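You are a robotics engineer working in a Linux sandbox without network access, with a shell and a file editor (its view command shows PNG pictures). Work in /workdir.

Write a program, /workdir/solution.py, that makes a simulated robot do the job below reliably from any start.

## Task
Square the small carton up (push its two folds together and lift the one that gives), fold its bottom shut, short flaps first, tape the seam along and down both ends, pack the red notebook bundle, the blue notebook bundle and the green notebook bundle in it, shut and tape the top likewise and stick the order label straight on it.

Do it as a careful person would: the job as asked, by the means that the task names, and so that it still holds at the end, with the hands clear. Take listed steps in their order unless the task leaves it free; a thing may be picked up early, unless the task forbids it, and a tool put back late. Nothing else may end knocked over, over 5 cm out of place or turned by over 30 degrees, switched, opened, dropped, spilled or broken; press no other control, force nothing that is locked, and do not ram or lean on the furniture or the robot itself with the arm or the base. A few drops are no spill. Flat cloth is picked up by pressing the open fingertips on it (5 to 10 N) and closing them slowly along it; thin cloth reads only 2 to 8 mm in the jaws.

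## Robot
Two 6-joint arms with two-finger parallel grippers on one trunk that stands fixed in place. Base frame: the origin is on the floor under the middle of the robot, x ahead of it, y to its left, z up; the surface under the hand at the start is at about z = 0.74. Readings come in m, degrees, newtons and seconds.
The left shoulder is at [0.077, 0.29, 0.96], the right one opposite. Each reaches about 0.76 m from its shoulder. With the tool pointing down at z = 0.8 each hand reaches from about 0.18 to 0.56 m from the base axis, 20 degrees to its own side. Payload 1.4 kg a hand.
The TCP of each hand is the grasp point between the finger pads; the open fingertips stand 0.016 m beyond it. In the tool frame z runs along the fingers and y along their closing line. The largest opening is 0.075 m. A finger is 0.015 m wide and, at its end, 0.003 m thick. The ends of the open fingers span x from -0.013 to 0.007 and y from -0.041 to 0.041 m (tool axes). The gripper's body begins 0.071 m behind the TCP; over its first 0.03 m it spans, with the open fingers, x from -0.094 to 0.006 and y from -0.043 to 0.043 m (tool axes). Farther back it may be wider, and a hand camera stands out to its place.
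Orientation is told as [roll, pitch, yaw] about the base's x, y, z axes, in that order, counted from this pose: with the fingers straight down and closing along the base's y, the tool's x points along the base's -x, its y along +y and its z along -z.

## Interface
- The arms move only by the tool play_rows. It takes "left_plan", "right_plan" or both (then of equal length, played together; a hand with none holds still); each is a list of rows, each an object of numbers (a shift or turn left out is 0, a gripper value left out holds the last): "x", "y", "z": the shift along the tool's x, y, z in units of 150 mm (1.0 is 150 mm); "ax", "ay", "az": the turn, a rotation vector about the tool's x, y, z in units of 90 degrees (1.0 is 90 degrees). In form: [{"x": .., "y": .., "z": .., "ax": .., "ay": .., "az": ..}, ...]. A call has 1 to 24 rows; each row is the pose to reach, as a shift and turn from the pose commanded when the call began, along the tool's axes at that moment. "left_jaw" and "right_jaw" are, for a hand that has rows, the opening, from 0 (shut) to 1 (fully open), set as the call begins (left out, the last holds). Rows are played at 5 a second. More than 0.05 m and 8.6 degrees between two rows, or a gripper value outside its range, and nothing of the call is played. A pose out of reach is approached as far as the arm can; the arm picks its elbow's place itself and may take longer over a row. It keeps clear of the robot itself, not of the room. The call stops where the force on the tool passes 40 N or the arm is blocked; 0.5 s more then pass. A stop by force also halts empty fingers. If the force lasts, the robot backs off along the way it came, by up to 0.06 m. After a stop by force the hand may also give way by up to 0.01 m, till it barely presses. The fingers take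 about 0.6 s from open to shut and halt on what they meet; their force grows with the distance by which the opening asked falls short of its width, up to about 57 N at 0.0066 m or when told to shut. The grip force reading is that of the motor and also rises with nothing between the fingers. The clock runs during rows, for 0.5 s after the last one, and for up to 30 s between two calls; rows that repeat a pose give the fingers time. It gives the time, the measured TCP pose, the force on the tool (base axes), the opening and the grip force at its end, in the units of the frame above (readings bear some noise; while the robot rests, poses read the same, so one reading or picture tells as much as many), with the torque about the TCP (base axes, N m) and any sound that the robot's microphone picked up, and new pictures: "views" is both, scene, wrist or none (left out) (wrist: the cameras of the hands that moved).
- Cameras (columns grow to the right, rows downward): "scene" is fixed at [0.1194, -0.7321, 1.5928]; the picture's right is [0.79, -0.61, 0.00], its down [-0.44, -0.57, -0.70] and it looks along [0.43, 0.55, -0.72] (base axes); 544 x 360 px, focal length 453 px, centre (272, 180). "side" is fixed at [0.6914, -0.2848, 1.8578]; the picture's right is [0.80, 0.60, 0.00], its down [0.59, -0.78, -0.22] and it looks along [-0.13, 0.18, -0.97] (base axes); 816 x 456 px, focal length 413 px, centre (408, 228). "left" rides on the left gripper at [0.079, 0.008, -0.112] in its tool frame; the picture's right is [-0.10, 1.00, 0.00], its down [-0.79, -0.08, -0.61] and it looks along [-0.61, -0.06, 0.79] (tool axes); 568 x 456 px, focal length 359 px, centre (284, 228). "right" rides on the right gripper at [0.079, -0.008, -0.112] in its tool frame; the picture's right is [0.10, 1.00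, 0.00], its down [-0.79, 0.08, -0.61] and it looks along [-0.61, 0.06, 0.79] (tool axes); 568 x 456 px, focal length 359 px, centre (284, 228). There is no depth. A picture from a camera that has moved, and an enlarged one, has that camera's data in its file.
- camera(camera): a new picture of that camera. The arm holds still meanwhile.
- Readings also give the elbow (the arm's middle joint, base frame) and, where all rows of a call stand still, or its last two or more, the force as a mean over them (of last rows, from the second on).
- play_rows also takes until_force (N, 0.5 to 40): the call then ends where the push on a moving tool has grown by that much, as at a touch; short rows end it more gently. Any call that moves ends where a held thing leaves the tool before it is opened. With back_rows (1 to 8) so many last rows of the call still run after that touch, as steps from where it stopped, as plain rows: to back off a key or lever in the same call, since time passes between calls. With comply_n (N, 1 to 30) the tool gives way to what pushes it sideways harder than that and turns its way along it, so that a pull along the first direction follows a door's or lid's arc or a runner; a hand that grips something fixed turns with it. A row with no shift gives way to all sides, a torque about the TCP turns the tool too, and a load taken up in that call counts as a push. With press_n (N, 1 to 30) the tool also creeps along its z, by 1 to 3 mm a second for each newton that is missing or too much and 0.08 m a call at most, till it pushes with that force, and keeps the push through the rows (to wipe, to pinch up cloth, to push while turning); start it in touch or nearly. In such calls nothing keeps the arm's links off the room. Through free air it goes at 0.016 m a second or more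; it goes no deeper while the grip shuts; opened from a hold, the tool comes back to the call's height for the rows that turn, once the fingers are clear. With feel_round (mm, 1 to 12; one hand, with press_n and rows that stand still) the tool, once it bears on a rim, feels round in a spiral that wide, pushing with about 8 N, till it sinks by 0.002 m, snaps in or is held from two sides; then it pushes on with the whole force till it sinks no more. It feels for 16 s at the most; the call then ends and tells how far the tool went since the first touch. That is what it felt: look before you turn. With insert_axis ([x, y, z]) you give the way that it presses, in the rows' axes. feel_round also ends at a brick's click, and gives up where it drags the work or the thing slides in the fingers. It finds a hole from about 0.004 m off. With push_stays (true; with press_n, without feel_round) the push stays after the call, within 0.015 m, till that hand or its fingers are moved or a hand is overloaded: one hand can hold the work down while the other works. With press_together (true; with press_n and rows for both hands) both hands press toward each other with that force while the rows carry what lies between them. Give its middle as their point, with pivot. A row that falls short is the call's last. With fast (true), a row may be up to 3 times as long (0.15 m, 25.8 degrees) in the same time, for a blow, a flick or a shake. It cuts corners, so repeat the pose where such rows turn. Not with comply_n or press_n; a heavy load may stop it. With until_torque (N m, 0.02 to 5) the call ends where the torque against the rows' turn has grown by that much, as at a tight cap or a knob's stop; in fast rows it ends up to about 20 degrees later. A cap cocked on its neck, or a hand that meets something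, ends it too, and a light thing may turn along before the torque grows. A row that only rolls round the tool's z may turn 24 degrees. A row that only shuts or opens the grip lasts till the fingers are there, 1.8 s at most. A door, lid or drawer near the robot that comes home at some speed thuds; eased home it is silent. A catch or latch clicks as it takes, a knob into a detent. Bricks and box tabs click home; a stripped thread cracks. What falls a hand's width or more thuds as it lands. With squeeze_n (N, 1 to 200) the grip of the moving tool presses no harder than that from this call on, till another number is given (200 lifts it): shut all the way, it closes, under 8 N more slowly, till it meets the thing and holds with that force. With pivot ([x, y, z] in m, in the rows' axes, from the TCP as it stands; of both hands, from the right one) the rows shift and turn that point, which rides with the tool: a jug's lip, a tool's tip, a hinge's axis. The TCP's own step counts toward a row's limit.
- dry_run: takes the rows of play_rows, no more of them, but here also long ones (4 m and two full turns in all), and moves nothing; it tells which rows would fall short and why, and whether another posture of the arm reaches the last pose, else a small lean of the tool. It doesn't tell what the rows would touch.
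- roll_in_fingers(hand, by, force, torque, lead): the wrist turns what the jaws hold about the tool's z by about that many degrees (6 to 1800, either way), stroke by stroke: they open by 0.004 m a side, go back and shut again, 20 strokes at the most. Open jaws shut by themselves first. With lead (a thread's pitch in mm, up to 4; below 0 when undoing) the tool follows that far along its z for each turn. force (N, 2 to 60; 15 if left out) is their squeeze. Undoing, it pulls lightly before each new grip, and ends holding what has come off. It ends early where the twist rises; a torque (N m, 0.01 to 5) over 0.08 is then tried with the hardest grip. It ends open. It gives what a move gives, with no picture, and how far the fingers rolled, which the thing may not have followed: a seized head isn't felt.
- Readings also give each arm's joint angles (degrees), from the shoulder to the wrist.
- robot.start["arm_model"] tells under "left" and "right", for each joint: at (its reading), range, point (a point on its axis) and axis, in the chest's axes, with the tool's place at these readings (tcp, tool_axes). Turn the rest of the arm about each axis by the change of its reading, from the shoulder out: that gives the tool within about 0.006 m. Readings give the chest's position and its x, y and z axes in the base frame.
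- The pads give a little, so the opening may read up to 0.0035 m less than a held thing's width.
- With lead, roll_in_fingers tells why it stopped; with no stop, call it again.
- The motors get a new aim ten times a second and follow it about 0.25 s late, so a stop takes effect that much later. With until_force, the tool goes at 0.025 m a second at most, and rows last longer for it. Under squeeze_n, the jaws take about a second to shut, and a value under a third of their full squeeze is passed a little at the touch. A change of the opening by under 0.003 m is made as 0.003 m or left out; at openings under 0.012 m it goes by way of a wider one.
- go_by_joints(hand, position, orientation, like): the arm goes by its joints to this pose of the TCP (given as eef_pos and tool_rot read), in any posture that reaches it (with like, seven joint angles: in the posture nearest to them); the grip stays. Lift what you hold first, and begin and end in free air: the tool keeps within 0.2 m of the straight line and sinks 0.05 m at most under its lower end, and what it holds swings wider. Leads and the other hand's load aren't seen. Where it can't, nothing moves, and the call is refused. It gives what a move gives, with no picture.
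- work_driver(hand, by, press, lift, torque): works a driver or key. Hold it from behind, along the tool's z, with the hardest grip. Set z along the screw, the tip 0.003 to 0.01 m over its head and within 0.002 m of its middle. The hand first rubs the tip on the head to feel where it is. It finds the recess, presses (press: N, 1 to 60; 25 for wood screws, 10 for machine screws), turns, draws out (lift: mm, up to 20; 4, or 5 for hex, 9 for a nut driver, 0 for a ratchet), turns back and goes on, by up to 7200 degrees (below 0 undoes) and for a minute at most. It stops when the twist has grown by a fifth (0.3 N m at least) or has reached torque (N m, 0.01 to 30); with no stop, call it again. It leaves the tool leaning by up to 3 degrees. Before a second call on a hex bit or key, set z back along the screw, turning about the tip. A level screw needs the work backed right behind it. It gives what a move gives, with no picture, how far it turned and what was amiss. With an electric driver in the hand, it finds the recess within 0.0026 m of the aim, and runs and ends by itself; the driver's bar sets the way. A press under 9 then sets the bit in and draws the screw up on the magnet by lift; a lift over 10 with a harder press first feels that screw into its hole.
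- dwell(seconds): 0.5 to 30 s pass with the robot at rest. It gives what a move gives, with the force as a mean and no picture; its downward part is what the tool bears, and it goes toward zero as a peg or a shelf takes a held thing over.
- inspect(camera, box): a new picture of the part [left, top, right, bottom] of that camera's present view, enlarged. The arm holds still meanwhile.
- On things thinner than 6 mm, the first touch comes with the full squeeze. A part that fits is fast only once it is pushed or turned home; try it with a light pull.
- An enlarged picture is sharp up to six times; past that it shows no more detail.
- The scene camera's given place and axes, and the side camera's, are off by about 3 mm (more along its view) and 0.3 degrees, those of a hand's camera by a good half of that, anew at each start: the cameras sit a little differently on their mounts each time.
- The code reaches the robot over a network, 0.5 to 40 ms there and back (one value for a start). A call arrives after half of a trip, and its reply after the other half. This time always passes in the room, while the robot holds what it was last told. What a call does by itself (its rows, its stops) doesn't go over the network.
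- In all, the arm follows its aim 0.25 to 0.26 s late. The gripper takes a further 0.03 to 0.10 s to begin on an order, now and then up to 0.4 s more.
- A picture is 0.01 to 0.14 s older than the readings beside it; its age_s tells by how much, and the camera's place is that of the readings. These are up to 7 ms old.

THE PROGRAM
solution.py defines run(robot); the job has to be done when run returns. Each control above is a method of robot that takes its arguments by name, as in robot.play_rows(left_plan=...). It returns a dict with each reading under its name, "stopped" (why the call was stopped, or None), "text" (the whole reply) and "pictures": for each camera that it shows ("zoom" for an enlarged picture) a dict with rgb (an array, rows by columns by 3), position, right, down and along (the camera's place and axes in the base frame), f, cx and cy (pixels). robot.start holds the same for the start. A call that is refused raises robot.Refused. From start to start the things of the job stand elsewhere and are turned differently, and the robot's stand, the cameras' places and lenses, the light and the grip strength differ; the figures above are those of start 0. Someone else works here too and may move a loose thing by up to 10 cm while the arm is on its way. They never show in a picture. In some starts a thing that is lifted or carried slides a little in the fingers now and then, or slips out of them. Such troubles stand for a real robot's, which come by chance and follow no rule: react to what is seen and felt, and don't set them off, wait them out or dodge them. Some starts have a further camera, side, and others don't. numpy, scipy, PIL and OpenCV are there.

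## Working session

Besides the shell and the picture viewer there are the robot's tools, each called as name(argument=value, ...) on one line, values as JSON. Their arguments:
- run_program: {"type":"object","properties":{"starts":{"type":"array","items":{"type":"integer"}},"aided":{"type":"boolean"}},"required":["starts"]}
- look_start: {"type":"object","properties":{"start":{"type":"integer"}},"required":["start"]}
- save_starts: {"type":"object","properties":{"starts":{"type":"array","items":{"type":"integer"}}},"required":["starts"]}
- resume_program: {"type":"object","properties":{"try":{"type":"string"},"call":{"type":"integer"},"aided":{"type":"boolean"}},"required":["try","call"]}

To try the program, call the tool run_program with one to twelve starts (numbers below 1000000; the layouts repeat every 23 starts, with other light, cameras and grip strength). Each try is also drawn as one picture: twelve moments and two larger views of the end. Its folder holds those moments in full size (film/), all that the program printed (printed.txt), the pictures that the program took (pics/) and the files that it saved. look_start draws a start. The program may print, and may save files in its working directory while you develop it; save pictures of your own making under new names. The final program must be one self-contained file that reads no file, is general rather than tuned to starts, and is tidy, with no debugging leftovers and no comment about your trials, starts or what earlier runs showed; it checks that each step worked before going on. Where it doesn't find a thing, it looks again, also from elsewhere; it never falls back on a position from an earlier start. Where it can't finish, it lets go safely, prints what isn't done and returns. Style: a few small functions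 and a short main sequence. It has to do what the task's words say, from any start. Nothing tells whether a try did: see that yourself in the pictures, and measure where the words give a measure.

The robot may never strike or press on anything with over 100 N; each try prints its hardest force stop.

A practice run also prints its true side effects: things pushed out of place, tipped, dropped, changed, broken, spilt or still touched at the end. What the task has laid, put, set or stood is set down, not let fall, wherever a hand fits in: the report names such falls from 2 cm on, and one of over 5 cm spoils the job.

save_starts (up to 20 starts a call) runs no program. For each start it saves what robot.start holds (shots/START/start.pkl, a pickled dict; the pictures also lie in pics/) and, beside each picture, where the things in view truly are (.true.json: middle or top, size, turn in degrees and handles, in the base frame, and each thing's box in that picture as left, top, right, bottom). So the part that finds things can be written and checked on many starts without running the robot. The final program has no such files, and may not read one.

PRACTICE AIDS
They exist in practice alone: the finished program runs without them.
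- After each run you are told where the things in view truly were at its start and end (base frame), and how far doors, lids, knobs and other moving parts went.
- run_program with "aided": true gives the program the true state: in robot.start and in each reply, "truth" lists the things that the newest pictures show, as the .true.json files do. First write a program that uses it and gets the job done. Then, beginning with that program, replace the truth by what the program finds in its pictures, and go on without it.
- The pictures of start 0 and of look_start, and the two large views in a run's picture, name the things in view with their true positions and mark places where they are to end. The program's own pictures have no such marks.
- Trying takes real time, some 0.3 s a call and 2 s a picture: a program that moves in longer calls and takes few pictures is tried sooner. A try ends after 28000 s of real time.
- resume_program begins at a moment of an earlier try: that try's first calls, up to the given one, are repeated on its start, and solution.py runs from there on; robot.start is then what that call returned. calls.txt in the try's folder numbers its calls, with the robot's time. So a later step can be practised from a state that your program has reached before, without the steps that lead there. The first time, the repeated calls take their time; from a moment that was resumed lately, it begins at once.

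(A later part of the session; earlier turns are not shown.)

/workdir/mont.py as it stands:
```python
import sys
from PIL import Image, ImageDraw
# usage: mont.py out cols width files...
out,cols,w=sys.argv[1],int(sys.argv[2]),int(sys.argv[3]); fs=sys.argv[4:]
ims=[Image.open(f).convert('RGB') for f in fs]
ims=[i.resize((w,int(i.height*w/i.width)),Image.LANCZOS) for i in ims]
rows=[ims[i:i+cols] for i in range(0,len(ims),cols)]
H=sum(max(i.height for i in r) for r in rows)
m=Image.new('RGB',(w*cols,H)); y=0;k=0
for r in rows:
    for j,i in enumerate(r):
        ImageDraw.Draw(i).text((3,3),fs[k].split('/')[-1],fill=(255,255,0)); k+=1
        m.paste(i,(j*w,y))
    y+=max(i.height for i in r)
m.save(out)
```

View /tmp/m.png

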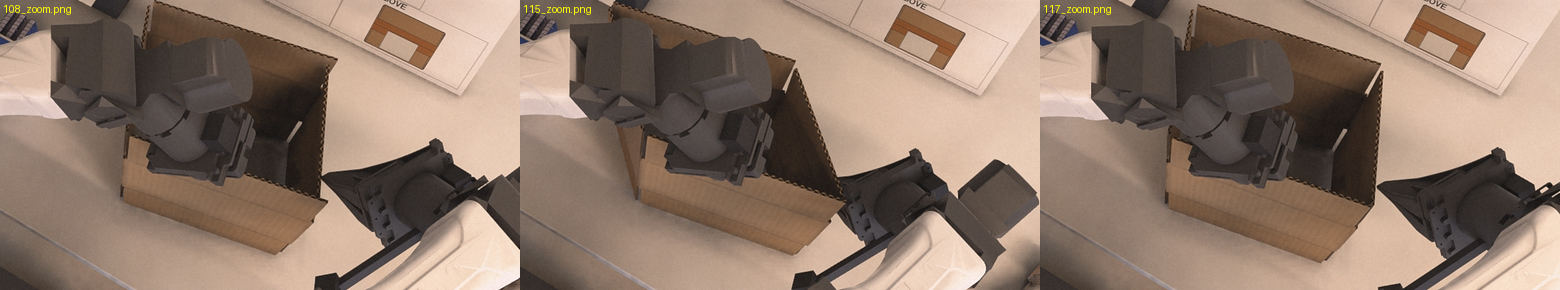

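```bash
cd /workdir && cat dev/base.py && cat dev/mk.py && ls runs dev
```

```text
import numpy as np, cv2, json, time
from scipy.spatial.transform import Rotation as Rot
np.set_printoptions(precision=4, suppress=True, linewidth=160)
DOWN = np.diag([-1.0, 1.0, -1.0])
def rpy(r, p, y): return Rot.from_euler('xyz', [r, p, y], degrees=True).as_matrix() @ DOWN
def to_rpy(R): return Rot.from_matrix(R @ DOWN.T).as_euler('xyz', degrees=True)
def row(p0, R0, p, R):
    d = R0.T @ (np.asarray(p) - p0) / 0.15
    a = Rot.from_matrix(R0.T @ R).as_rotvec(degrees=True) / 90
    return dict(zip(('x', 'y', 'z', 'ax', 'ay', 'az'), map(float, (*d, *a))))
def unit(v): v = np.asarray(v, float); return v / np.linalg.norm(v)
def rot(axis, deg): return Rot.from_rotvec(unit(axis) * np.radians(deg)).as_matrix()
X, Y, Z = np.eye(3)
def frame(z, x):
    z = unit(z); x = unit(np.asarray(x, float) - z * np.dot(x, z)); return np.column_stack([x, np.cross(z, x), z])
def frame_y(z, y):
    z = unit(z); y = unit(np.asarray(y, float) - z * np.dot(y, z)); return np.column_stack([np.cross(y, z), y, z])
J = [0, 1, 3, 4, 5, 6]
def skew(a): return np.array([[0, -a[2], a[1]], [a[2], 0, -a[0]], [-a[1], a[0], 0]])
class Kin:
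    def __init__(s, start, hand):
        m = start['arm_model'][hand]; c = np.array(start['chest position'])
        s.q0 = np.array(m['at'])[J]; s.lim = np.array(m['range'])[J]
        s.pt = np.array(m['point'])[J] + c; s.ax = np.array([unit(a) for a in np.array(m['axis'])[J]])
        s.p0 = np.array(m['tcp']) + c; s.R0 = Rot.from_matrix(np.transpose(m['tool_axes'])).as_matrix()
        s.K = [skew(a) for a in s.ax]; s.K2 = [k @ k for k in s.K]
    def chain(s, q):
        R = np.eye(3); t = np.zeros(3); pts = []; axs = []
        for i, a in enumerate(np.radians(np.asarray(q) - s.q0)):
            pts.append(R @ s.pt[i] + t); axs.append(R @ s.ax[i])
            Ri = np.eye(3) + np.sin(a) * s.K[i] + (1 - np.cos(a)) * s.K2[i]
            t = t + R @ (s.pt[i] - Ri @ s.pt[i]); R = R @ Ri
        return R @ s.p0 + t, R @ s.R0, np.array(pts), np.array(axs)
    def fk(s, q): return s.chain(q)[:2]
    def ik(s, p, R, q=None, n=40):
        q = np.array(s.q0 if q is None else q, float)
        for _ in range(n):
            pc, Rc, pts, axs = s.chain(q)
            e = np.r_[p - pc, 0.2 * Rot.from_matrix(R @ Rc.T).as_rotvec()]
            if np.linalg.norm(e) < 1e-4: break
            Jm = np.vstack([np.cross(axs, pc - pts).T, 0.2 * axs.T])
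            dq = np.degrees(np.linalg.solve(Jm.T @ Jm + 1e-4 * np.eye(6), Jm.T @ e))
            q = np.clip(q + dq * min(1, 25 / np.abs(dq).max()), s.lim[:, 0], s.lim[:, 1])
        return q, np.linalg.norm(e)
def project(c, P):
    d = np.asarray(P) - c['position']; w = d @ c['along']
    return np.stack([c['cx'] + c['f'] * (d @ c['right']) / w, c['cy'] + c['f'] * (d @ c['down']) / w], -1)
def ray(c, uv):
    uv = np.asarray(uv, float)
    return np.asarray(c['along']) + (uv[..., :1] - c['cx']) / c['f'] * np.asarray(c['right']) + (uv[..., 1:] - c['cy']) / c['f'] * np.asarray(c['down'])
def on_plane(c, uv, z):
    d = ray(c, uv); return np.asarray(c['position']) + d * ((z - c['position'][2]) / d[..., 2:])
def slerp(Ra, Rb, t): return Ra @ Rot.from_rotvec(Rot.from_matrix(Ra.T @ Rb).as_rotvec() * t).as_matrix()
def angle(Ra, Rb): return np.degrees(Rot.from_matrix(Ra.T @ Rb).magnitude())
HANDS = ('left', 'right')
class Bot:
    def __init__(s, robot):
        s.r = robot; s.last = robot.start
        s.cmd = {h: s.pose(h) for h in HANDS}
        s.cams = {}; s.log = []
        if 'RESUME' in globals(): s.cmd = {h: (np.array(p), np.array(R)) for h, (p, R) in RESUME.items()}
        import pickle
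        st = robot.start if 'arm_model' in robot.start else pickle.load(open('/workdir/shots/2/start.pkl', 'rb'))
        s.kin = {h: Kin(st, h) for h in HANDS}; s.truth = robot.start.get('truth')
    def pose(s, h): return np.array(s.last[h + '_eef_pos']), rpy(*s.last[h + '_tool_rot'])
    def q(s, h): return np.array(s.last[h + '_joint angles'])[J]
    def force(s, h): return np.array(s.last[h + '_force'])
    def took(s, r):
        s.last = r
        for k in r:
            if not (k in ('stopped', 'text', 'time', 'truth', 'pictures') or k.startswith(('left_', 'right_', 'chest')) or 'joints allow' in k or 'stops so far' in k or 'stopped in' in k): print('  NOTE', k, r[k])
        if r['stopped']: print('  STOPPED', r['stopped'])
    def keep(s):
        import pickle
        if type(s.r).__name__ != 'Fake': pickle.dump(({k: v for k, v in s.last.items() if k != 'pictures'}, dict(s.cmd)), open('log.pkl', 'ab'))
    def jump(s, h, p, R, like=None):
        kw = {} if like is None else {'like': [float(v) for v in np.insert(like, 2, 0)]}
        s.took(s.r.go_by_joints(hand=h, position=[float(v) for v in p], orientation=[float(v) for v in to_rpy(R)], **kw))
        s.cmd[h] = s.pose(h) if s.last['stopped'] else (np.array(p, float), R)
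        s.keep()
    def move(s, left=None, right=None, step=0.03, turn=8.0, hold=0, **kw):
        """left/right: pose or list of poses (equal length)"""
        ways = {h: (w if isinstance(w, list) else [w]) for h, w in zip(HANDS, (left, right)) if w is not None}
        rows = {h: [] for h in ways}; at = dict(s.cmd)
        for k in range(len(next(iter(ways.values())))):
            n = max(max(np.linalg.norm(w[k][0] - at[h][0]) / step, angle(w[k][1], at[h][1]) / turn) for h, w in ways.items())
            n = max(1, int(np.ceil(n - 1e-6)))
            for h, w in ways.items():
                rows[h] += [(at[h][0] + (w[k][0] - at[h][0]) * i / n, slerp(at[h][1], w[k][1], i / n)) for i in range(1, n + 1)]
                at[h] = rows[h][-1]
        for h in rows: rows[h] += [rows[h][-1]] * hold
        N = len(rows[h])
        for h in rows:
            q = s.q(h)
            for w in rows[h]:
                q, e = s.kin[h].ik(*w, q)
                if e > 0.002: raise RuntimeError('unreachable %s %s %s q=%s e=%.3f' % (h, w[0], to_rpy(w[1]).round(), q.round(), e))
        for i in range(0, N, 24):
            s.took(s.r.play_rows(**{h + '_plan': [row(*s.cmd[h], *w) for w in rows[h][i:i + 24]] for h in rows}, **kw))
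            for h in rows: s.cmd[h] = s.pose(h) if s.last['stopped'] else rows[h][i:i + 24][-1]
            s.keep()
            if s.last['stopped']: return False
            for h in rows: s.log.append((h, s.cmd[h], s.pose(h), s.q(h), s.force(h), s.last[h + '_wrist_torque']))
        return True
    def jaw(s, h, width, **kw):
        return s.move(**{h: s.cmd[h], h + '_jaw': float(np.clip(width / 0.075, 0, 1))}, **kw)
    def settle(s, n=2, **goal):
        for _ in range(n):
            new = {}
            for h, (p, R) in goal.items():
                pm, Rm = s.pose(h)
                if np.linalg.norm(p - pm) > 0.0012 or angle(R, Rm) > 1: new[h] = (s.cmd[h][0] + (p - pm) * 0.8, slerp(np.eye(3), R @ Rm.T, .8) @ s.cmd[h][1])
            if not new: return
            s.move(**new)
    def loaded(s, h, pose, F, tool=(0, 0, 0.014)):
        k = s.kin[h]; q = k.ik(*pose, s.q(h))[0]; p, R, pts, axs = k.chain(q)
        return k.fk(q + np.degrees(np.cross(axs, p + R @ np.asarray(tool) - pts) @ np.asarray(F, float) / np.array([50, 70, 70, 12, 9, 9])))
    def zoom(s, cam, P, rad):
        if cam not in s.cams: s.cams[cam] = s.r.start.get('pictures', {}).get(cam) or s.r.camera(camera=cam)['pictures'][cam]
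        c = s.cams[cam]; u, v = project(c, P); k = c['f'] * rad / ((np.asarray(P) - c['position']) @ c['along']); H, W = c['rgb'].shape[:2]
        r = s.r.inspect(camera=cam, box=[int(max(0, u - k)), int(max(0, v - k)), int(min(W, u + k)), int(min(H, v + k))])
        s.truth = r.get('truth'); return r['pictures']['zoom']
    def state(s, tag='', hands=HANDS):
        for h in hands:
            p, R = s.pose(h)
            print(tag, h[0], 'p', p.round(3), 'err', ((p - s.cmd[h][0]) * 1000).round(0), '%.1fd' % angle(R, s.cmd[h][1]), 'F', s.force(h).round(0), 'q', s.q(h).round(0), 'w', s.last[h + '_width'])
def thing(T, name): return next((t for t in T if t['name'] == name), None)
def hinges(T): return ' '.join(''.join(w[0] if w != 'back' else 'k' for w in t['name'].split()[2:]) + '=%d' % t['now'] for t in sorted(T, key=lambda t: t['name']) if 'now' in t)
def at(P, R, tool=(0, 0, 0.014)): return (np.asarray(P, float) - R @ np.asarray(tool, float), R)
def up(pose, d): return (pose[0] + (np.asarray(d) if np.ndim(d) else d * Z), pose[1])
def look(b, tag='', P=(0.43, -0.2, 0.82), rad=0.22, cam='scene'):
    c = b.zoom(cam, P, rad)
    if b.truth:
        t = thing(b.truth, 'small carton'); print(tag, 't=%.0f' % b.last['time'], hinges(b.truth), t and (t['centre'], t['yaw'], t['tilt']))
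    return c
def hand_balls(w):
    B = []
    for s in (-1, 1):
        for x, z, r in ((0, .011, .003), (-.002, .002, .004), (.001, -.012, .005), (-.016, -.012, .005), (-.002, -.03, .008), (-.03, -.03, .008), (-.004, -.055, .011), (-.04, -.05, .011), (-.06, -.056, .011), (-.083, -.064, .011)):
            B.append((x, s * (w / 2 + r * .8), z, r))
        for x in (-.008, -.044, -.08): B.append((x, s * .028, -.083, .015))
    B += [(-.044, 0, -.11, .03), (-.044, 0, -.14, .03), (-.08, 0, -.105, .015), (.01, 0, -.124, .007), (.035, 0, -.124, .007), (.06, 0, -.124, .007), (.088, 0, -.124, .019)]
    return np.array(B)
def arm_balls(k, q, w):
    p, R, pts, axs = k.chain(q); B = hand_balls(w)
    out = [np.c_[p + B[:, :3] @ R.T, B[:, 3]]]
    for a, c, n, r in ((pts[4], pts[5], 2, .036), (pts[2], pts[3], 6, .04), (pts[1], pts[2], 4, .045)):
        out.append(np.c_[np.linspace(a, c, n + 1)[1:] if r > .044 else np.linspace(a, c, n), np.full(n, r)])
    return np.vstack(out)
def box_gap(B, box):
    c, R, half = box; d = np.abs((B[:, :3] - c) @ R) - half
    return np.linalg.norm(np.maximum(d, 0), axis=1) + np.minimum(d.max(1), 0) - B[:, 3]
BODY = (np.array([.06, 0, .855]), np.eye(3), np.array([.12, .42, .04]))
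def margin(k, q): return min((q - k.lim[:, 0]).min(), (k.lim[:, 1] - q).min())
def gun_grasp(s, tau, a=-0.205, deep=0.005):
    """tool pose in the gun frame (a,b,n)"""
    z = np.array([np.sin(np.radians(tau)), 0, -np.cos(np.radians(tau))]); return np.array([a, 0.0435, 0]) + deep * z, frame_y(z, s * Y)
def gun_pose(P, d, lean):
    """roller at P, travelling along d, handle leaning ahead by lean"""
    c, s = np.cos(np.radians(lean)), np.sin(np.radians(lean)); a = -Z * c - d * s; b = -d * c + Z * s
    return np.asarray(P, float), np.column_stack([a, b, np.cross(a, b)])
def mul(A, B): return A[0] + A[1] @ B[0], A[1] @ B[1]
def inv(A): return -A[1].T @ A[0], A[1].T
def ik_any(k, p, R):
    best = None
    for q4, q5, q6 in ((30, 90, 0), (0, 90, 90), (0, 90, -90), (30, 30, 60), (30, 150, -60), (30, 30, -60), (30, 150, 60)):
        q, e = k.ik(p, R, [0, 30, 90, q4, q5, q6])
        if best is None or e < best[1]: best = (q, e)
        if e < 1e-3: break
    return best
def gun_true(T):
    g = thing(T, 'red tape gun'); R = rot(Z, g['yaw']); return np.array(g['handles'][0]) - R @ [-0.23, 0.0435, 0], R
def gunlook(b, tag, P, rad=0.2, cam='side'):
    if cam in HANDS: b.truth = b.r.camera(camera=cam).get('truth')
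    else: b.zoom(cam, P, rad)
    g = thing(b.truth, 'red tape gun'); print(tag, g and {k: v for k, v in g.items() if k not in ('box', 'name')}, [t['name'] for t in b.truth if 'tape' in t['name']])
TIP = np.array([0, 0, 0.014])
def tip(b, h): p, R = b.pose(h); return p + R @ TIP
def span(b): return np.linalg.norm(tip(b, 'left') - tip(b, 'right'))
def now(b, tag=''):
    T = b.last.get('truth') or []; t = thing(T, 'small carton'); print(tag, hinges(T), t and (t['centre'], t['yaw'], t['tilt']), 'FL', b.force('left').round(), 'FR', b.force('right').round())
def squeeze(b, A, C, RL, RR, F, down=0):
    d = unit(C - A); return b.loaded('left', at(A, RL), F * d - down * Z), b.loaded('right', at(C, RR), -F * d - down * Z)
def both(b, pairs, **kw): return b.move(left=[p[0] for p in pairs], right=[p[1] for p in pairs], **kw)
def reach(b, h, T, dz=.05):
    b.move(**{h: up(T, dz)}); b.settle(**{h: up(T, dz)}); b.move(**{h: up(b.cmd[h], -dz)}); b.settle(**{h: T})
def gun_at(x, y, yaw): R = rot(Z, yaw); return np.array([x, y, 0.769]) - R @ [-0.23, 0.0435, 0], R
def gun_cmd(b, G, g, F=(0, 0, 0), h='right'): return b.loaded(h, b.loaded(h, mul(G, g), (0, 0, 4.0), mul(inv(g), (np.array([-.12, .05, 0]), np.eye(3)))[0]), F, inv(g)[0])
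"""mk.py [try call] < body : writes solution.py, runs the kinematic check"""
import sys,glob,pickle,os,subprocess
def entries(d):
    f=open(glob.glob(d+'/**/log.pkl',recursive=True)[0],'rb')
    while True:
        try: yield pickle.load(f)
        except EOFError: return
if __name__=='__main__':
    head=''; env=dict(os.environ); st=os.environ.get('START','2')
    if len(sys.argv)>1:
        d=glob.glob('/workdir/runs/'+sys.argv[1]+'*')[0]; st=d.split('start')[1]
        L=[l.split() for l in open(d+'/calls.txt') if l[0].isdigit()]
        n=sys.argv[2] if len(sys.argv)>2 else L[-1][0]; t=float(next(l[1] for l in L if l[0]==n))
        r,cmd=[e for e in entries(d) if e[0]['time']<=t+.06][-1]
        pickle.dump((r,cmd),open('/tmp/from.pkl','wb')); env['FROM']='1'
        head='RESUME = %r\n'%{h:(p.tolist(),R.tolist()) for h,(p,R) in cmd.items()}; print('resume',os.path.basename(d),n,t,r['time'])
    open('/workdir/solution.py','w').write(head+open('/workdir/dev/base.py').read()+sys.stdin.read())
    subprocess.run(['python3','/workdir/dev/fake.py',str(int(st)%23)]+(['v'] if os.environ.get('V') else []),env=env)
dev:
base.py
fake.py
mk.py
off.py
sq.py
stage.py
turn.py

runs:
003_start9
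004_start9
005_start2
006_start2
007_start2
008_start2
009_start2
010_start2
011_start2
012_start2
013_start2
014_start2
015_start2
016_start2
017_start2
018_start2
019_start2
020_start2
021_start2
022_start2
023_start2
024_start21
025_start21
026_start2
027_start2
028_start2
029_start2
030_start2
031_start2
032_start2
033_start2
```

```bash
cd /workdir && cat dev/stage.py dev/sq.py dev/turn.py /tmp/flaph.py; cat last.sh; tail -60 solution.py
```

```text
def stage(b):
    h = 'right'; g = gun_grasp(1, 20, a=-0.2, deep=0.003); G = gun_at(0.38, -0.599, 10); T = mul(G, g); G2 = gun_at(.29, -.68, 25)
    B = (np.array([.307, .012, .815]), rpy(0, 0, 7)); B2 = (np.array([.33, .26, .815]), rpy(0, 0, 0))
    b.move(right=up(T, 0.2), left=up(B, .12))
    reach(b, h, T); b.jaw(h, 0, hold=3)
    b.move(right=[gun_cmd(b, w, g) for w in (up(G, .04), up(G2, .04))] + [mul(G2, g)]); b.jaw(h, .075, hold=2); b.move(right=up(mul(G2, g), .16))
    h = 'left'; reach(b, h, B); b.jaw(h, 0, hold=3, views='wrist'); b.move(left=up(B, .14), hold=3); b.state('bundle', [h])
    b.move(left=[up(B2, .14), up(B2, .02)]); b.state('bundle', [h]); b.move(left=B2, step=.01); b.jaw(h, .075, hold=2); b.move(left=up(B2, .15))
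def run(robot):
    b = Bot(robot); t = thing(b.truth, "small carton"); stage(b); Q = rot(Z, t['yaw'] + 90); u = Q[:, 1]; c = np.array([*t['centre'][:2], .74])
    RL = Q @ rpy(-32, 0, 0); RR = Q @ rpy(45, 0, -20)
    L = at(c + .122 * u, RL); R = at(c - .29 * u, RR)
    b.move(left=up(L, 0.11), right=up(R, 0.12), left_jaw=0, right_jaw=0)
    b.move(left=up(L, 0.02), right=up(R, 0.02))
    b.move(left=up(L, -0.010), right=up(R, -0.010), step=0.01)
    zl, zr = tip(b, 'left')[2], tip(b, 'right')[2]; print(zl, zr)
    look(b, P=c - .08 * u, cam='side')
    g = at(c - .283 * u + (zr - .74 + .004) * Z, RR); b.move(right=g, step=0.01); b.settle(3, right=g)
    b.move(right=up(b.cmd['right'], .034 * u), step=0.005); A, C = tip(b, 'left'), tip(b, 'right')
    both(b, [squeeze(b, A, C, RL, RR, 7)], step=.006, turn=3); D0 = span(b); A, C = tip(b, 'left'), tip(b, 'right'); print('D0', D0, A, C)
    if D0 < .37 and type(robot).__name__ != 'Fake': return
    for F in (9, 14, 18, 21, 24):
        both(b, [squeeze(b, A, C + .04 * Z + .002 * u, RL, RR, F)], step=.006, turn=3); now(b, 'F%d %.4f' % (F, span(b) - D0))
        if span(b) < D0 - .015: break
    def tube(c, Q, phi, lift, F, tl=52):
        u = Q[:, 1]; A = c + .113 * u + (zl - .74 + lift) * Z; d = -u * (.22 + .16 * np.cos(np.radians(phi))) + Z * .16 * np.sin(np.radians(phi))
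        return squeeze(b, A, A + d + unit(d) * (D0 - .38), Q @ rpy(-tl, 0, 0), Q @ rpy(45, 0, -20), F)
    def phi(): return np.degrees(np.arccos(np.clip(((span(b) - D0 + .38) ** 2 - .074) / .0704, -1, 1)))
    both(b, [tube(c, Q, 45, 0, 11, 32), tube(c, Q, 65, .012, 9, 32)], step=.01, turn=3); now(b, '65 %.0f' % phi()); look(b, P=c)
    c = np.array([.43, -.22, .74]); Q = np.eye(3)
    both(b, [tube(c, Q, 85, .012, 8)], step=.015, turn=3); now(b, '85 %.0f' % phi())
    both(b, [tube(c, Q, a, .0, 8) for a in (100, 112)], step=.01, turn=3); now(b, '112 %.0f' % phi()); look(b, P=c)
    for a, F in ((100, 4), (92, 1), (86, 0)): both(b, [tube(c, Q, a, .0, F)], step=.01, turn=3); now(b, '%d %.0f' % (a, phi()))
    b.move(left=up(b.cmd['left'], (0, .03, .03)), right=up(b.cmd['right'], (0, -.03, .03)), step=.01); look(b, P=c); look(b, P=c, cam='side')
def run(robot):
    b = Bot(robot); c = np.array([.43, -.24, .85]); look(b, P=c, cam='side')
    half = np.array([0.004, .115, 0])
    def held(x, z, th, F, gap=0, down=0):
        H = np.array([x, -.249, z]); d = half + gap * Y
        return squeeze(b, H + d, H - d, rot(Y, th) @ rpy(-35, 0, 0), rot(Y, th) @ rpy(35, 0, 0), F, down)
    both(b, [held(.40, .90, -40, 0, .06), held(.394, .835, -68, 0, .03)]); b.state('near')
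    both(b, [held(.394, .835, -68, 0), held(.394, .835, -68, 6)], step=.008); b.state('sq'); now(b); look(b, P=c)
    def arc(a): s, k = np.sin(np.radians(a)), np.cos(np.radians(a)); return -.166 * k + .095 * s, .74 + .166 * s + .095 * k
    both(b, [held(.394 - a / 65 * .02, arc(a)[1] + .005, -68 + a * .85, 6) for a in range(5, 36, 10)], step=.012, turn=4); now(b, '35'); look(b, P=c)
    both(b, [held(.394 - a / 65 * .02, arc(a)[1] + .005, -68 + a * .85, 6) for a in range(45, 66, 10)], step=.012, turn=4); now(b, '65'); look(b, P=c)
    both(b, [held(.374 + arc(a)[0] - arc(65)[0], arc(a)[1], -13 + (a - 65) * .2, 6, down=2) for a in range(70, 91, 5)], step=.012, turn=4); now(b, '90'); b.state(); look(b, P=c)
    x, z = .374 + arc(90)[0] - arc(65)[0], arc(90)[1]
    both(b, [held(x, z, -8, 0), held(x, z, -8, 0, .04)], step=.008); look(b, P=c); look(b, P=c, cam='side')
    print([(t['name'], t['centre']) for t in b.truth if 'wall' in t['name']])
def run(robot):
    b = Bot(robot); c = np.array([.43, -.24, .92]); u = rot(Z, 11) @ Y; w = np.cross(u, Z); F0 = np.array([.353, -.235, .93])
    def on(H, n, a, r): s, k = np.sin(np.radians(a)), np.cos(np.radians(a)); return H + r * (k * Z - s * n) + .005 * (s * Z + k * n), -(s * Z + k * n)
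    def push(h, H, n, a, Rh, F=2, r=.06): P, d = on(H, n, a, r); return b.loaded(h, at(P, Rh), F * d)
#!/bin/bash
# montage of the last N pictures of the last run: last.sh cols width N [pattern]
d=$(ls -d runs/* | sort -V | tail -1); python3 mont.py 2>/dev/null /tmp/m.png ${1:-3} ${2:-544} $(ls $d/pics/*.png | sort -V | grep -v '/000_' | grep -E "${4:-zoom}" | tail -${3:-3})
        for x, z, r in ((0, .011, .003), (-.002, .002, .004), (.001, -.012, .005), (-.016, -.012, .005), (-.002, -.03, .008), (-.03, -.03, .008), (-.004, -.055, .011), (-.04, -.05, .011), (-.06, -.056, .011), (-.083, -.064, .011)):
            B.append((x, s * (w / 2 + r * .8), z, r))
        for x in (-.008, -.044, -.08): B.append((x, s * .028, -.083, .015))
    B += [(-.044, 0, -.11, .03), (-.044, 0, -.14, .03), (-.08, 0, -.105, .015), (.01, 0, -.124, .007), (.035, 0, -.124, .007), (.06, 0, -.124, .007), (.088, 0, -.124, .019)]
    return np.array(B)
def arm_balls(k, q, w):
    p, R, pts, axs = k.chain(q); B = hand_balls(w)
    out = [np.c_[p + B[:, :3] @ R.T, B[:, 3]]]
    for a, c, n, r in ((pts[4], pts[5], 2, .036), (pts[2], pts[3], 6, .04), (pts[1], pts[2], 4, .045)):
        out.append(np.c_[np.linspace(a, c, n + 1)[1:] if r > .044 else np.linspace(a, c, n), np.full(n, r)])
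    return np.vstack(out)
def box_gap(B, box):
    c, R, half = box; d = np.abs((B[:, :3] - c) @ R) - half
    return np.linalg.norm(np.maximum(d, 0), axis=1) + np.minimum(d.max(1), 0) - B[:, 3]
BODY = (np.array([.06, 0, .855]), np.eye(3), np.array([.12, .42, .04]))
def margin(k, q): return min((q - k.lim[:, 0]).min(), (k.lim[:, 1] - q).min())
def gun_grasp(s, tau, a=-0.205, deep=0.005):
    """tool pose in the gun frame (a,b,n)"""
    z = np.array([np.sin(np.radians(tau)), 0, -np.cos(np.radians(tau))]); return np.array([a, 0.0435, 0]) + deep * z, frame_y(z, s * Y)
def gun_pose(P, d, lean):
    """roller at P, travelling along d, handle leaning ahead by lean"""
    c, s = np.cos(np.radians(lean)), np.sin(np.radians(lean)); a = -Z * c - d * s; b = -d * c + Z * s
    return np.asarray(P, float), np.column_stack([a, b, np.cross(a, b)])
def mul(A, B): return A[0] + A[1] @ B[0], A[1] @ B[1]
def inv(A): return -A[1].T @ A[0], A[1].T
def ik_any(k, p, R):
    best = None
    for q4, q5, q6 in ((30, 90, 0), (0, 90, 90), (0, 90, -90), (30, 30, 60), (30, 150, -60), (30, 30, -60), (30, 150, 60)):
        q, e = k.ik(p, R, [0, 30, 90, q4, q5, q6])
        if best is None or e < best[1]: best = (q, e)
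        if e < 1e-3: break
    return best
def gun_true(T):
    g = thing(T, 'red tape gun'); R = rot(Z, g['yaw']); return np.array(g['handles'][0]) - R @ [-0.23, 0.0435, 0], R
def gunlook(b, tag, P, rad=0.2, cam='side'):
    if cam in HANDS: b.truth = b.r.camera(camera=cam).get('truth')
    else: b.zoom(cam, P, rad)
    g = thing(b.truth, 'red tape gun'); print(tag, g and {k: v for k, v in g.items() if k not in ('box', 'name')}, [t['name'] for t in b.truth if 'tape' in t['name']])
TIP = np.array([0, 0, 0.014])
def tip(b, h): p, R = b.pose(h); return p + R @ TIP
def span(b): return np.linalg.norm(tip(b, 'left') - tip(b, 'right'))
def now(b, tag=''):
    T = b.last.get('truth') or []; t = thing(T, 'small carton'); print(tag, hinges(T), t and (t['centre'], t['yaw'], t['tilt']), 'FL', b.force('left').round(), 'FR', b.force('right').round())
def squeeze(b, A, C, RL, RR, F, down=0):
    d = unit(C - A); return b.loaded('left', at(A, RL), F * d - down * Z), b.loaded('right', at(C, RR), -F * d - down * Z)
def both(b, pairs, **kw): return b.move(left=[p[0] for p in pairs], right=[p[1] for p in pairs], **kw)
def reach(b, h, T, dz=.05):
    b.move(**{h: up(T, dz)}); b.settle(**{h: up(T, dz)}); b.move(**{h: up(b.cmd[h], -dz)}); b.settle(**{h: T})
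def gun_at(x, y, yaw): R = rot(Z, yaw); return np.array([x, y, 0.769]) - R @ [-0.23, 0.0435, 0], R
def gun_cmd(b, G, g, F=(0, 0, 0), h='right'): return b.loaded(h, b.loaded(h, mul(G, g), (0, 0, 4.0), mul(inv(g), (np.array([-.12, .05, 0]), np.eye(3)))[0]), F, inv(g)[0])
def run(robot):
    b = Bot(robot); c = np.array([.43, -.24, .92]); u = rot(Z, 11) @ Y; w = np.cross(u, Z); F0 = np.array([.353, -.235, .93])
    def on(H, n, a, r): s, k = np.sin(np.radians(a)), np.cos(np.radians(a)); return H + r * (k * Z - s * n) + .005 * (s * Z + k * n), -(s * Z + k * n)
    def push(h, H, n, a, Rh, F=2, r=.06): P, d = on(H, n, a, r); return b.loaded(h, at(P, Rh), F * d)
    H = F0 - .11 * u + .04 * w; RR = rpy(50, 0, -30); L0 = b.pose('left')
    b.move(right=[up(b.cmd['right'], -.02 * u), push('right', H, -u, -25, RR, 0)])
    for a, F in ((0, 3), (5, 4), (12, 5), (20, 5), (30, 5), (45, 4), (60, 4), (75, 4), (90, 4), (105, 4)):
        b.move(right=push('right', H, -u, a, RR, F), step=.006); now(b, a)
        if a in (30, 105): b.zoom('side', c, .17)
    b.move(right=[push('right', H, -u, a, RR, 0) for a in (90, 60, 30, 0)], step=.015); look(b, P=c, cam='side', rad=.17)
```

```bash
cd /workdir && cat dev/fake.py dev/off.py; cat runs/033_start2/printed.txt; cat runs/033_start2/calls.txt | tail -30; ls runs/033_start2 runs/033_start2/pics; ./last.sh 3 544 3
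```

```text
"""kinematic stand-in: python3 dev/fake.py [start]"""
import sys,runpy; sys.path.insert(0,'/workdir/dev')
from off import *
class Fake:
    class Refused(Exception): pass
    def __init__(s,i):
        s.start=start(i); T={}
        for f in glob.glob(f'/workdir/shots/{i}/pics/*.true.json'):
            for t in json.load(open(f))['things']: T[(t['name'],str(t.get('centre')))]=t
        s.start['truth']=list(T.values())
        if not thing(s.start['truth'],'red tape gun'): s.start['truth'].append(dict(name='red tape gun',centre=[.469,-.566,.769],yaw=10,tilt=0,handles=[[.38,-.599,.769]]))
        s.k={h:Kin(s.start,h) for h in HANDS}; s.q={h:s.k[h].q0 for h in HANDS}; s.c={h:s.k[h].fk(s.q[h]) for h in HANDS}; s.w={h:0.075 for h in HANDS}
        if os.environ.get('FROM'):
            r,cmd=pickle.load(open('/tmp/from.pkl','rb')); s.start.update({k:v for k,v in r.items() if k!='truth'})
            s.q={h:np.array(r[h+'_joint angles'])[J] for h in HANDS}; s.c=dict(cmd)
    def rep(s):
        r={k:v for k,v in s.start.items() if k!='arm_model'}
        for h in HANDS:
            r[h+'_eef_pos']=list(s.c[h][0]); r[h+'_tool_rot']=list(to_rpy(s.c[h][1])); r[h+'_joint angles']=list(np.insert(s.q[h],2,0)); r[h+'_width']=s.w[h]
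        r['pictures']=dict(r['pictures'],zoom=r['pictures']['scene'])
        return r
    def play_rows(s,**kw):
        for h in HANDS:
            p0,R0=s.c[h]
            if h+'_jaw' in kw: s.w[h]=kw[h+'_jaw']*0.075
            for w in kw.get(h+'_plan',[]):
                p=p0+R0@np.array([w.get(k,0) for k in 'xyz'])*0.15; R=R0@Rot.from_rotvec([w.get('a'+k,0)*np.pi/2 for k in 'xyz']).as_matrix()
                s.q[h],e=s.k[h].ik(p,R,s.q[h]); s.c[h]=(p,R)
                assert e<0.002,(h,p,s.q[h],e)
        return s.rep()
    def go_by_joints(s,hand,position,orientation,like=None):
        p,R=np.array(position),rpy(*orientation); s.q[hand],e=s.k[hand].ik(p,R,s.q[hand] if like is None else np.array(like)[J],100); s.c[hand]=(p,R)
        assert e<0.002,(hand,p,s.q[hand],e); return s.rep()
    def camera(s,**k): return s.rep()
    inspect=dwell=dry_run=camera
if __name__=='__main__':
    import io,contextlib,traceback
    try:
        with contextlib.redirect_stdout(io.StringIO()) if len(sys.argv)<3 else contextlib.nullcontext(): runpy.run_path('/workdir/solution.py')['run'](Fake(int(sys.argv[1]) if len(sys.argv)>1 else 2))
        print('fake ok')
    except Exception as e:
        print('FAKE FAIL',e,[(f.lineno,f.line[:70]) for f in traceback.extract_tb(e.__traceback__) if 'solution' in f.filename][:2])
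import sys; sys.path.insert(0,'/workdir/dev')
from base import *
from PIL import Image
import glob, pickle, os
def load(f):
    c=json.load(open(f[:-4]+'.json')); c={k:(np.array(v) if isinstance(v,list) else v) for k,v in c.items()}
    c['rgb']=np.array(Image.open(f).convert('RGB')); return c
def rectify(c,o,ex,ey,xr,yr,res=0.0004,grid=0.02):
    xs=np.arange(*xr,res); ys=np.arange(*yr,res)
    P=np.asarray(o)+xs[None,:,None]*ex+ys[:,None,None]*ey
    uv=project(c,P).astype(np.float32); im=cv2.remap(c['rgb'],uv[...,0],uv[...,1],cv2.INTER_CUBIC)
    if grid:
        ov=im.copy()
        for g in np.arange(np.ceil(xr[0]/grid),xr[1]/grid):
            i=int(round((g*grid-xr[0])/res)); cv2.line(ov,(i,0),(i,len(ys)),(0,255,255) if g else (255,0,0),1); cv2.putText(im,'%d'%round(g*grid*1000),(i-8,12),0,0.35,(0,0,255)); cv2.putText(ov,'%d'%round(g*grid*1000),(i-8,12),0,0.35,(0,0,255))
        for g in np.arange(np.ceil(yr[0]/grid),yr[1]/grid):
            i=int(round((g*grid-yr[0])/res)); cv2.line(ov,(0,i),(len(xs),i),(0,255,255) if g else (255,0,0),1); cv2.putText(im,'%d'%round(g*grid*1000),(0,i),0,0.35,(0,0,255)); cv2.putText(ov,'%d'%round(g*grid*1000),(0,i),0,0.35,(0,0,255))
        im=cv2.addWeighted(im,0.6,ov,0.4,0)
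    return im
def show(ims,cols=3,out='/tmp/m.png'):
    h=max(i.shape[0] for i in ims); w=max(i.shape[1] for i in ims); cols=min(cols,len(ims))
    m=np.zeros((h*((len(ims)+cols-1)//cols),w*cols,3),np.uint8)
    for k,i in enumerate(ims): m[k//cols*h:k//cols*h+i.shape[0],k%cols*w:k%cols*w+i.shape[1]]=i if i.ndim==3 else i[...,None]
    Image.fromarray(m).save(out)
def start(i): return pickle.load(open(f'/workdir/shots/{i}/start.pkl','rb'))
0 kbf=0 kw=99 fbf=0 ftf=0 lbf=0 ltf=0 lw=80 rbf=6 rtf=0 rw=80 ([0.354, -0.229, 0.88], -79.0, 90) FL [-1.  3.  1.] FR [ 3. -6.  2.]
5 kbf=0 kw=89 fbf=0 ftf=0 lbf=0 ltf=0 lw=90 rbf=7 rtf=0 rw=90 ([0.353, -0.226, 0.879], -79.0, 90) FL [-1.  3.  2.] FR [ 3. -6.  2.]
12 kbf=0 kw=80 fbf=0 ftf=0 lbf=0 ltf=0 lw=99 rbf=9 rtf=0 rw=99 ([0.352, -0.225, 0.879], -79.0, 90) FL [-1.  3.  1.] FR [ 6. -9.  2.]
20 kbf=0 kw=80 fbf=0 ftf=0 lbf=0 ltf=0 lw=99 rbf=9 rtf=0 rw=99 ([0.351, -0.223, 0.88], -79.0, 90) FL [-2.  4.  3.] FR [ 5. -8.  1.]
30 kbf=0 kw=80 fbf=0 ftf=0 lbf=0 ltf=0 lw=99 rbf=9 rtf=0 rw=99 ([0.35, -0.222, 0.88], -79.0, 90) FL [-2.  4.  2.] FR [ 5. -9.  2.]
45 kbf=0 ktf=0 kw=78 fbf=0 ftf=0 lbf=0 ltf=0 lw=101 rbf=9 rtf=0 rw=101 ([0.35, -0.221, 0.881], -79.0, 90) FL [-2.  6.  3.] FR [ 5. -9.  3.]
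60 kbf=0 ktf=0 kw=76 fbf=0 ftf=0 lbf=0 ltf=0 lw=104 rbf=9 rtf=0 rw=104 ([0.35, -0.219, 0.881], -79.0, 91) FL [-1.  5.  3.] FR [  6. -10.   2.]
75 kbf=0 ktf=0 kw=74 fbf=0 ftf=0 lbf=0 ltf=0 lw=105 rbf=5 rtf=0 rw=105 ([0.35, -0.219, 0.881], -79.0, 91) FL [-2.  4.  3.] FR [ 5. -8.  1.]
90 kbf=0 ktf=0 kw=55 fbf=0 ftf=2 lbf=0 ltf=0 lw=124 rbf=3 rtf=0 rw=124 ([0.348, -0.219, 0.881], -79.0, 91) FL [-2.  4.  3.] FR [ 3. -4.  4.]
105 kbf=0 ktf=0 kw=56 fbf=0 ftf=3 lbf=0 ltf=0 lw=123 rbf=3 rtf=0 rw=123 ([0.347, -0.22, 0.881], -79.0, 92) FL [-1.  3.  3.] FR [ 3. -2.  4.]
 t=159 kbf=0 ktf=0 kw=80 fbf=0 ftf=1 lbf=0 ltf=0 lw=100 rbf=1 rtf=0 rw=100 ([0.346, -0.229, 0.882], -80.0, 91)
64 129.2 s play_rows
65 129.3 s inspect
66 131.8 s play_rows
67 131.8 s inspect
68 131.9 s inspect
69 131.9 s camera
70 132.0 s inspect
71 135.7 s play_rows
72 137.3 s play_rows
73 138.4 s play_rows
74 139.2 s play_rows
75 139.9 s play_rows
76 141.3 s play_rows
77 143.4 s play_rows
78 144.8 s play_rows
79 146.7 s play_rows
80 147.6 s play_rows
81 148.6 s play_rows
82 149.5 s play_rows
83 150.4 s play_rows
84 150.5 s camera
85 150.5 s inspect
86 151.7 s play_rows
87 152.8 s play_rows
88 153.9 s play_rows
89 155.1 s play_rows
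90 156.2 s play_rows
91 156.2 s inspect
92 159.2 s play_rows
93 159.2 s inspect
runs/033_start2:
calls.txt
film
film.png
log.pkl
pics
printed.txt
solution.py

runs/033_start2/pics:
107_side.json
107_side.png
108_zoom.json
108_zoom.png
115_zoom.json
115_zoom.png
117_zoom.json
117_zoom.png
```

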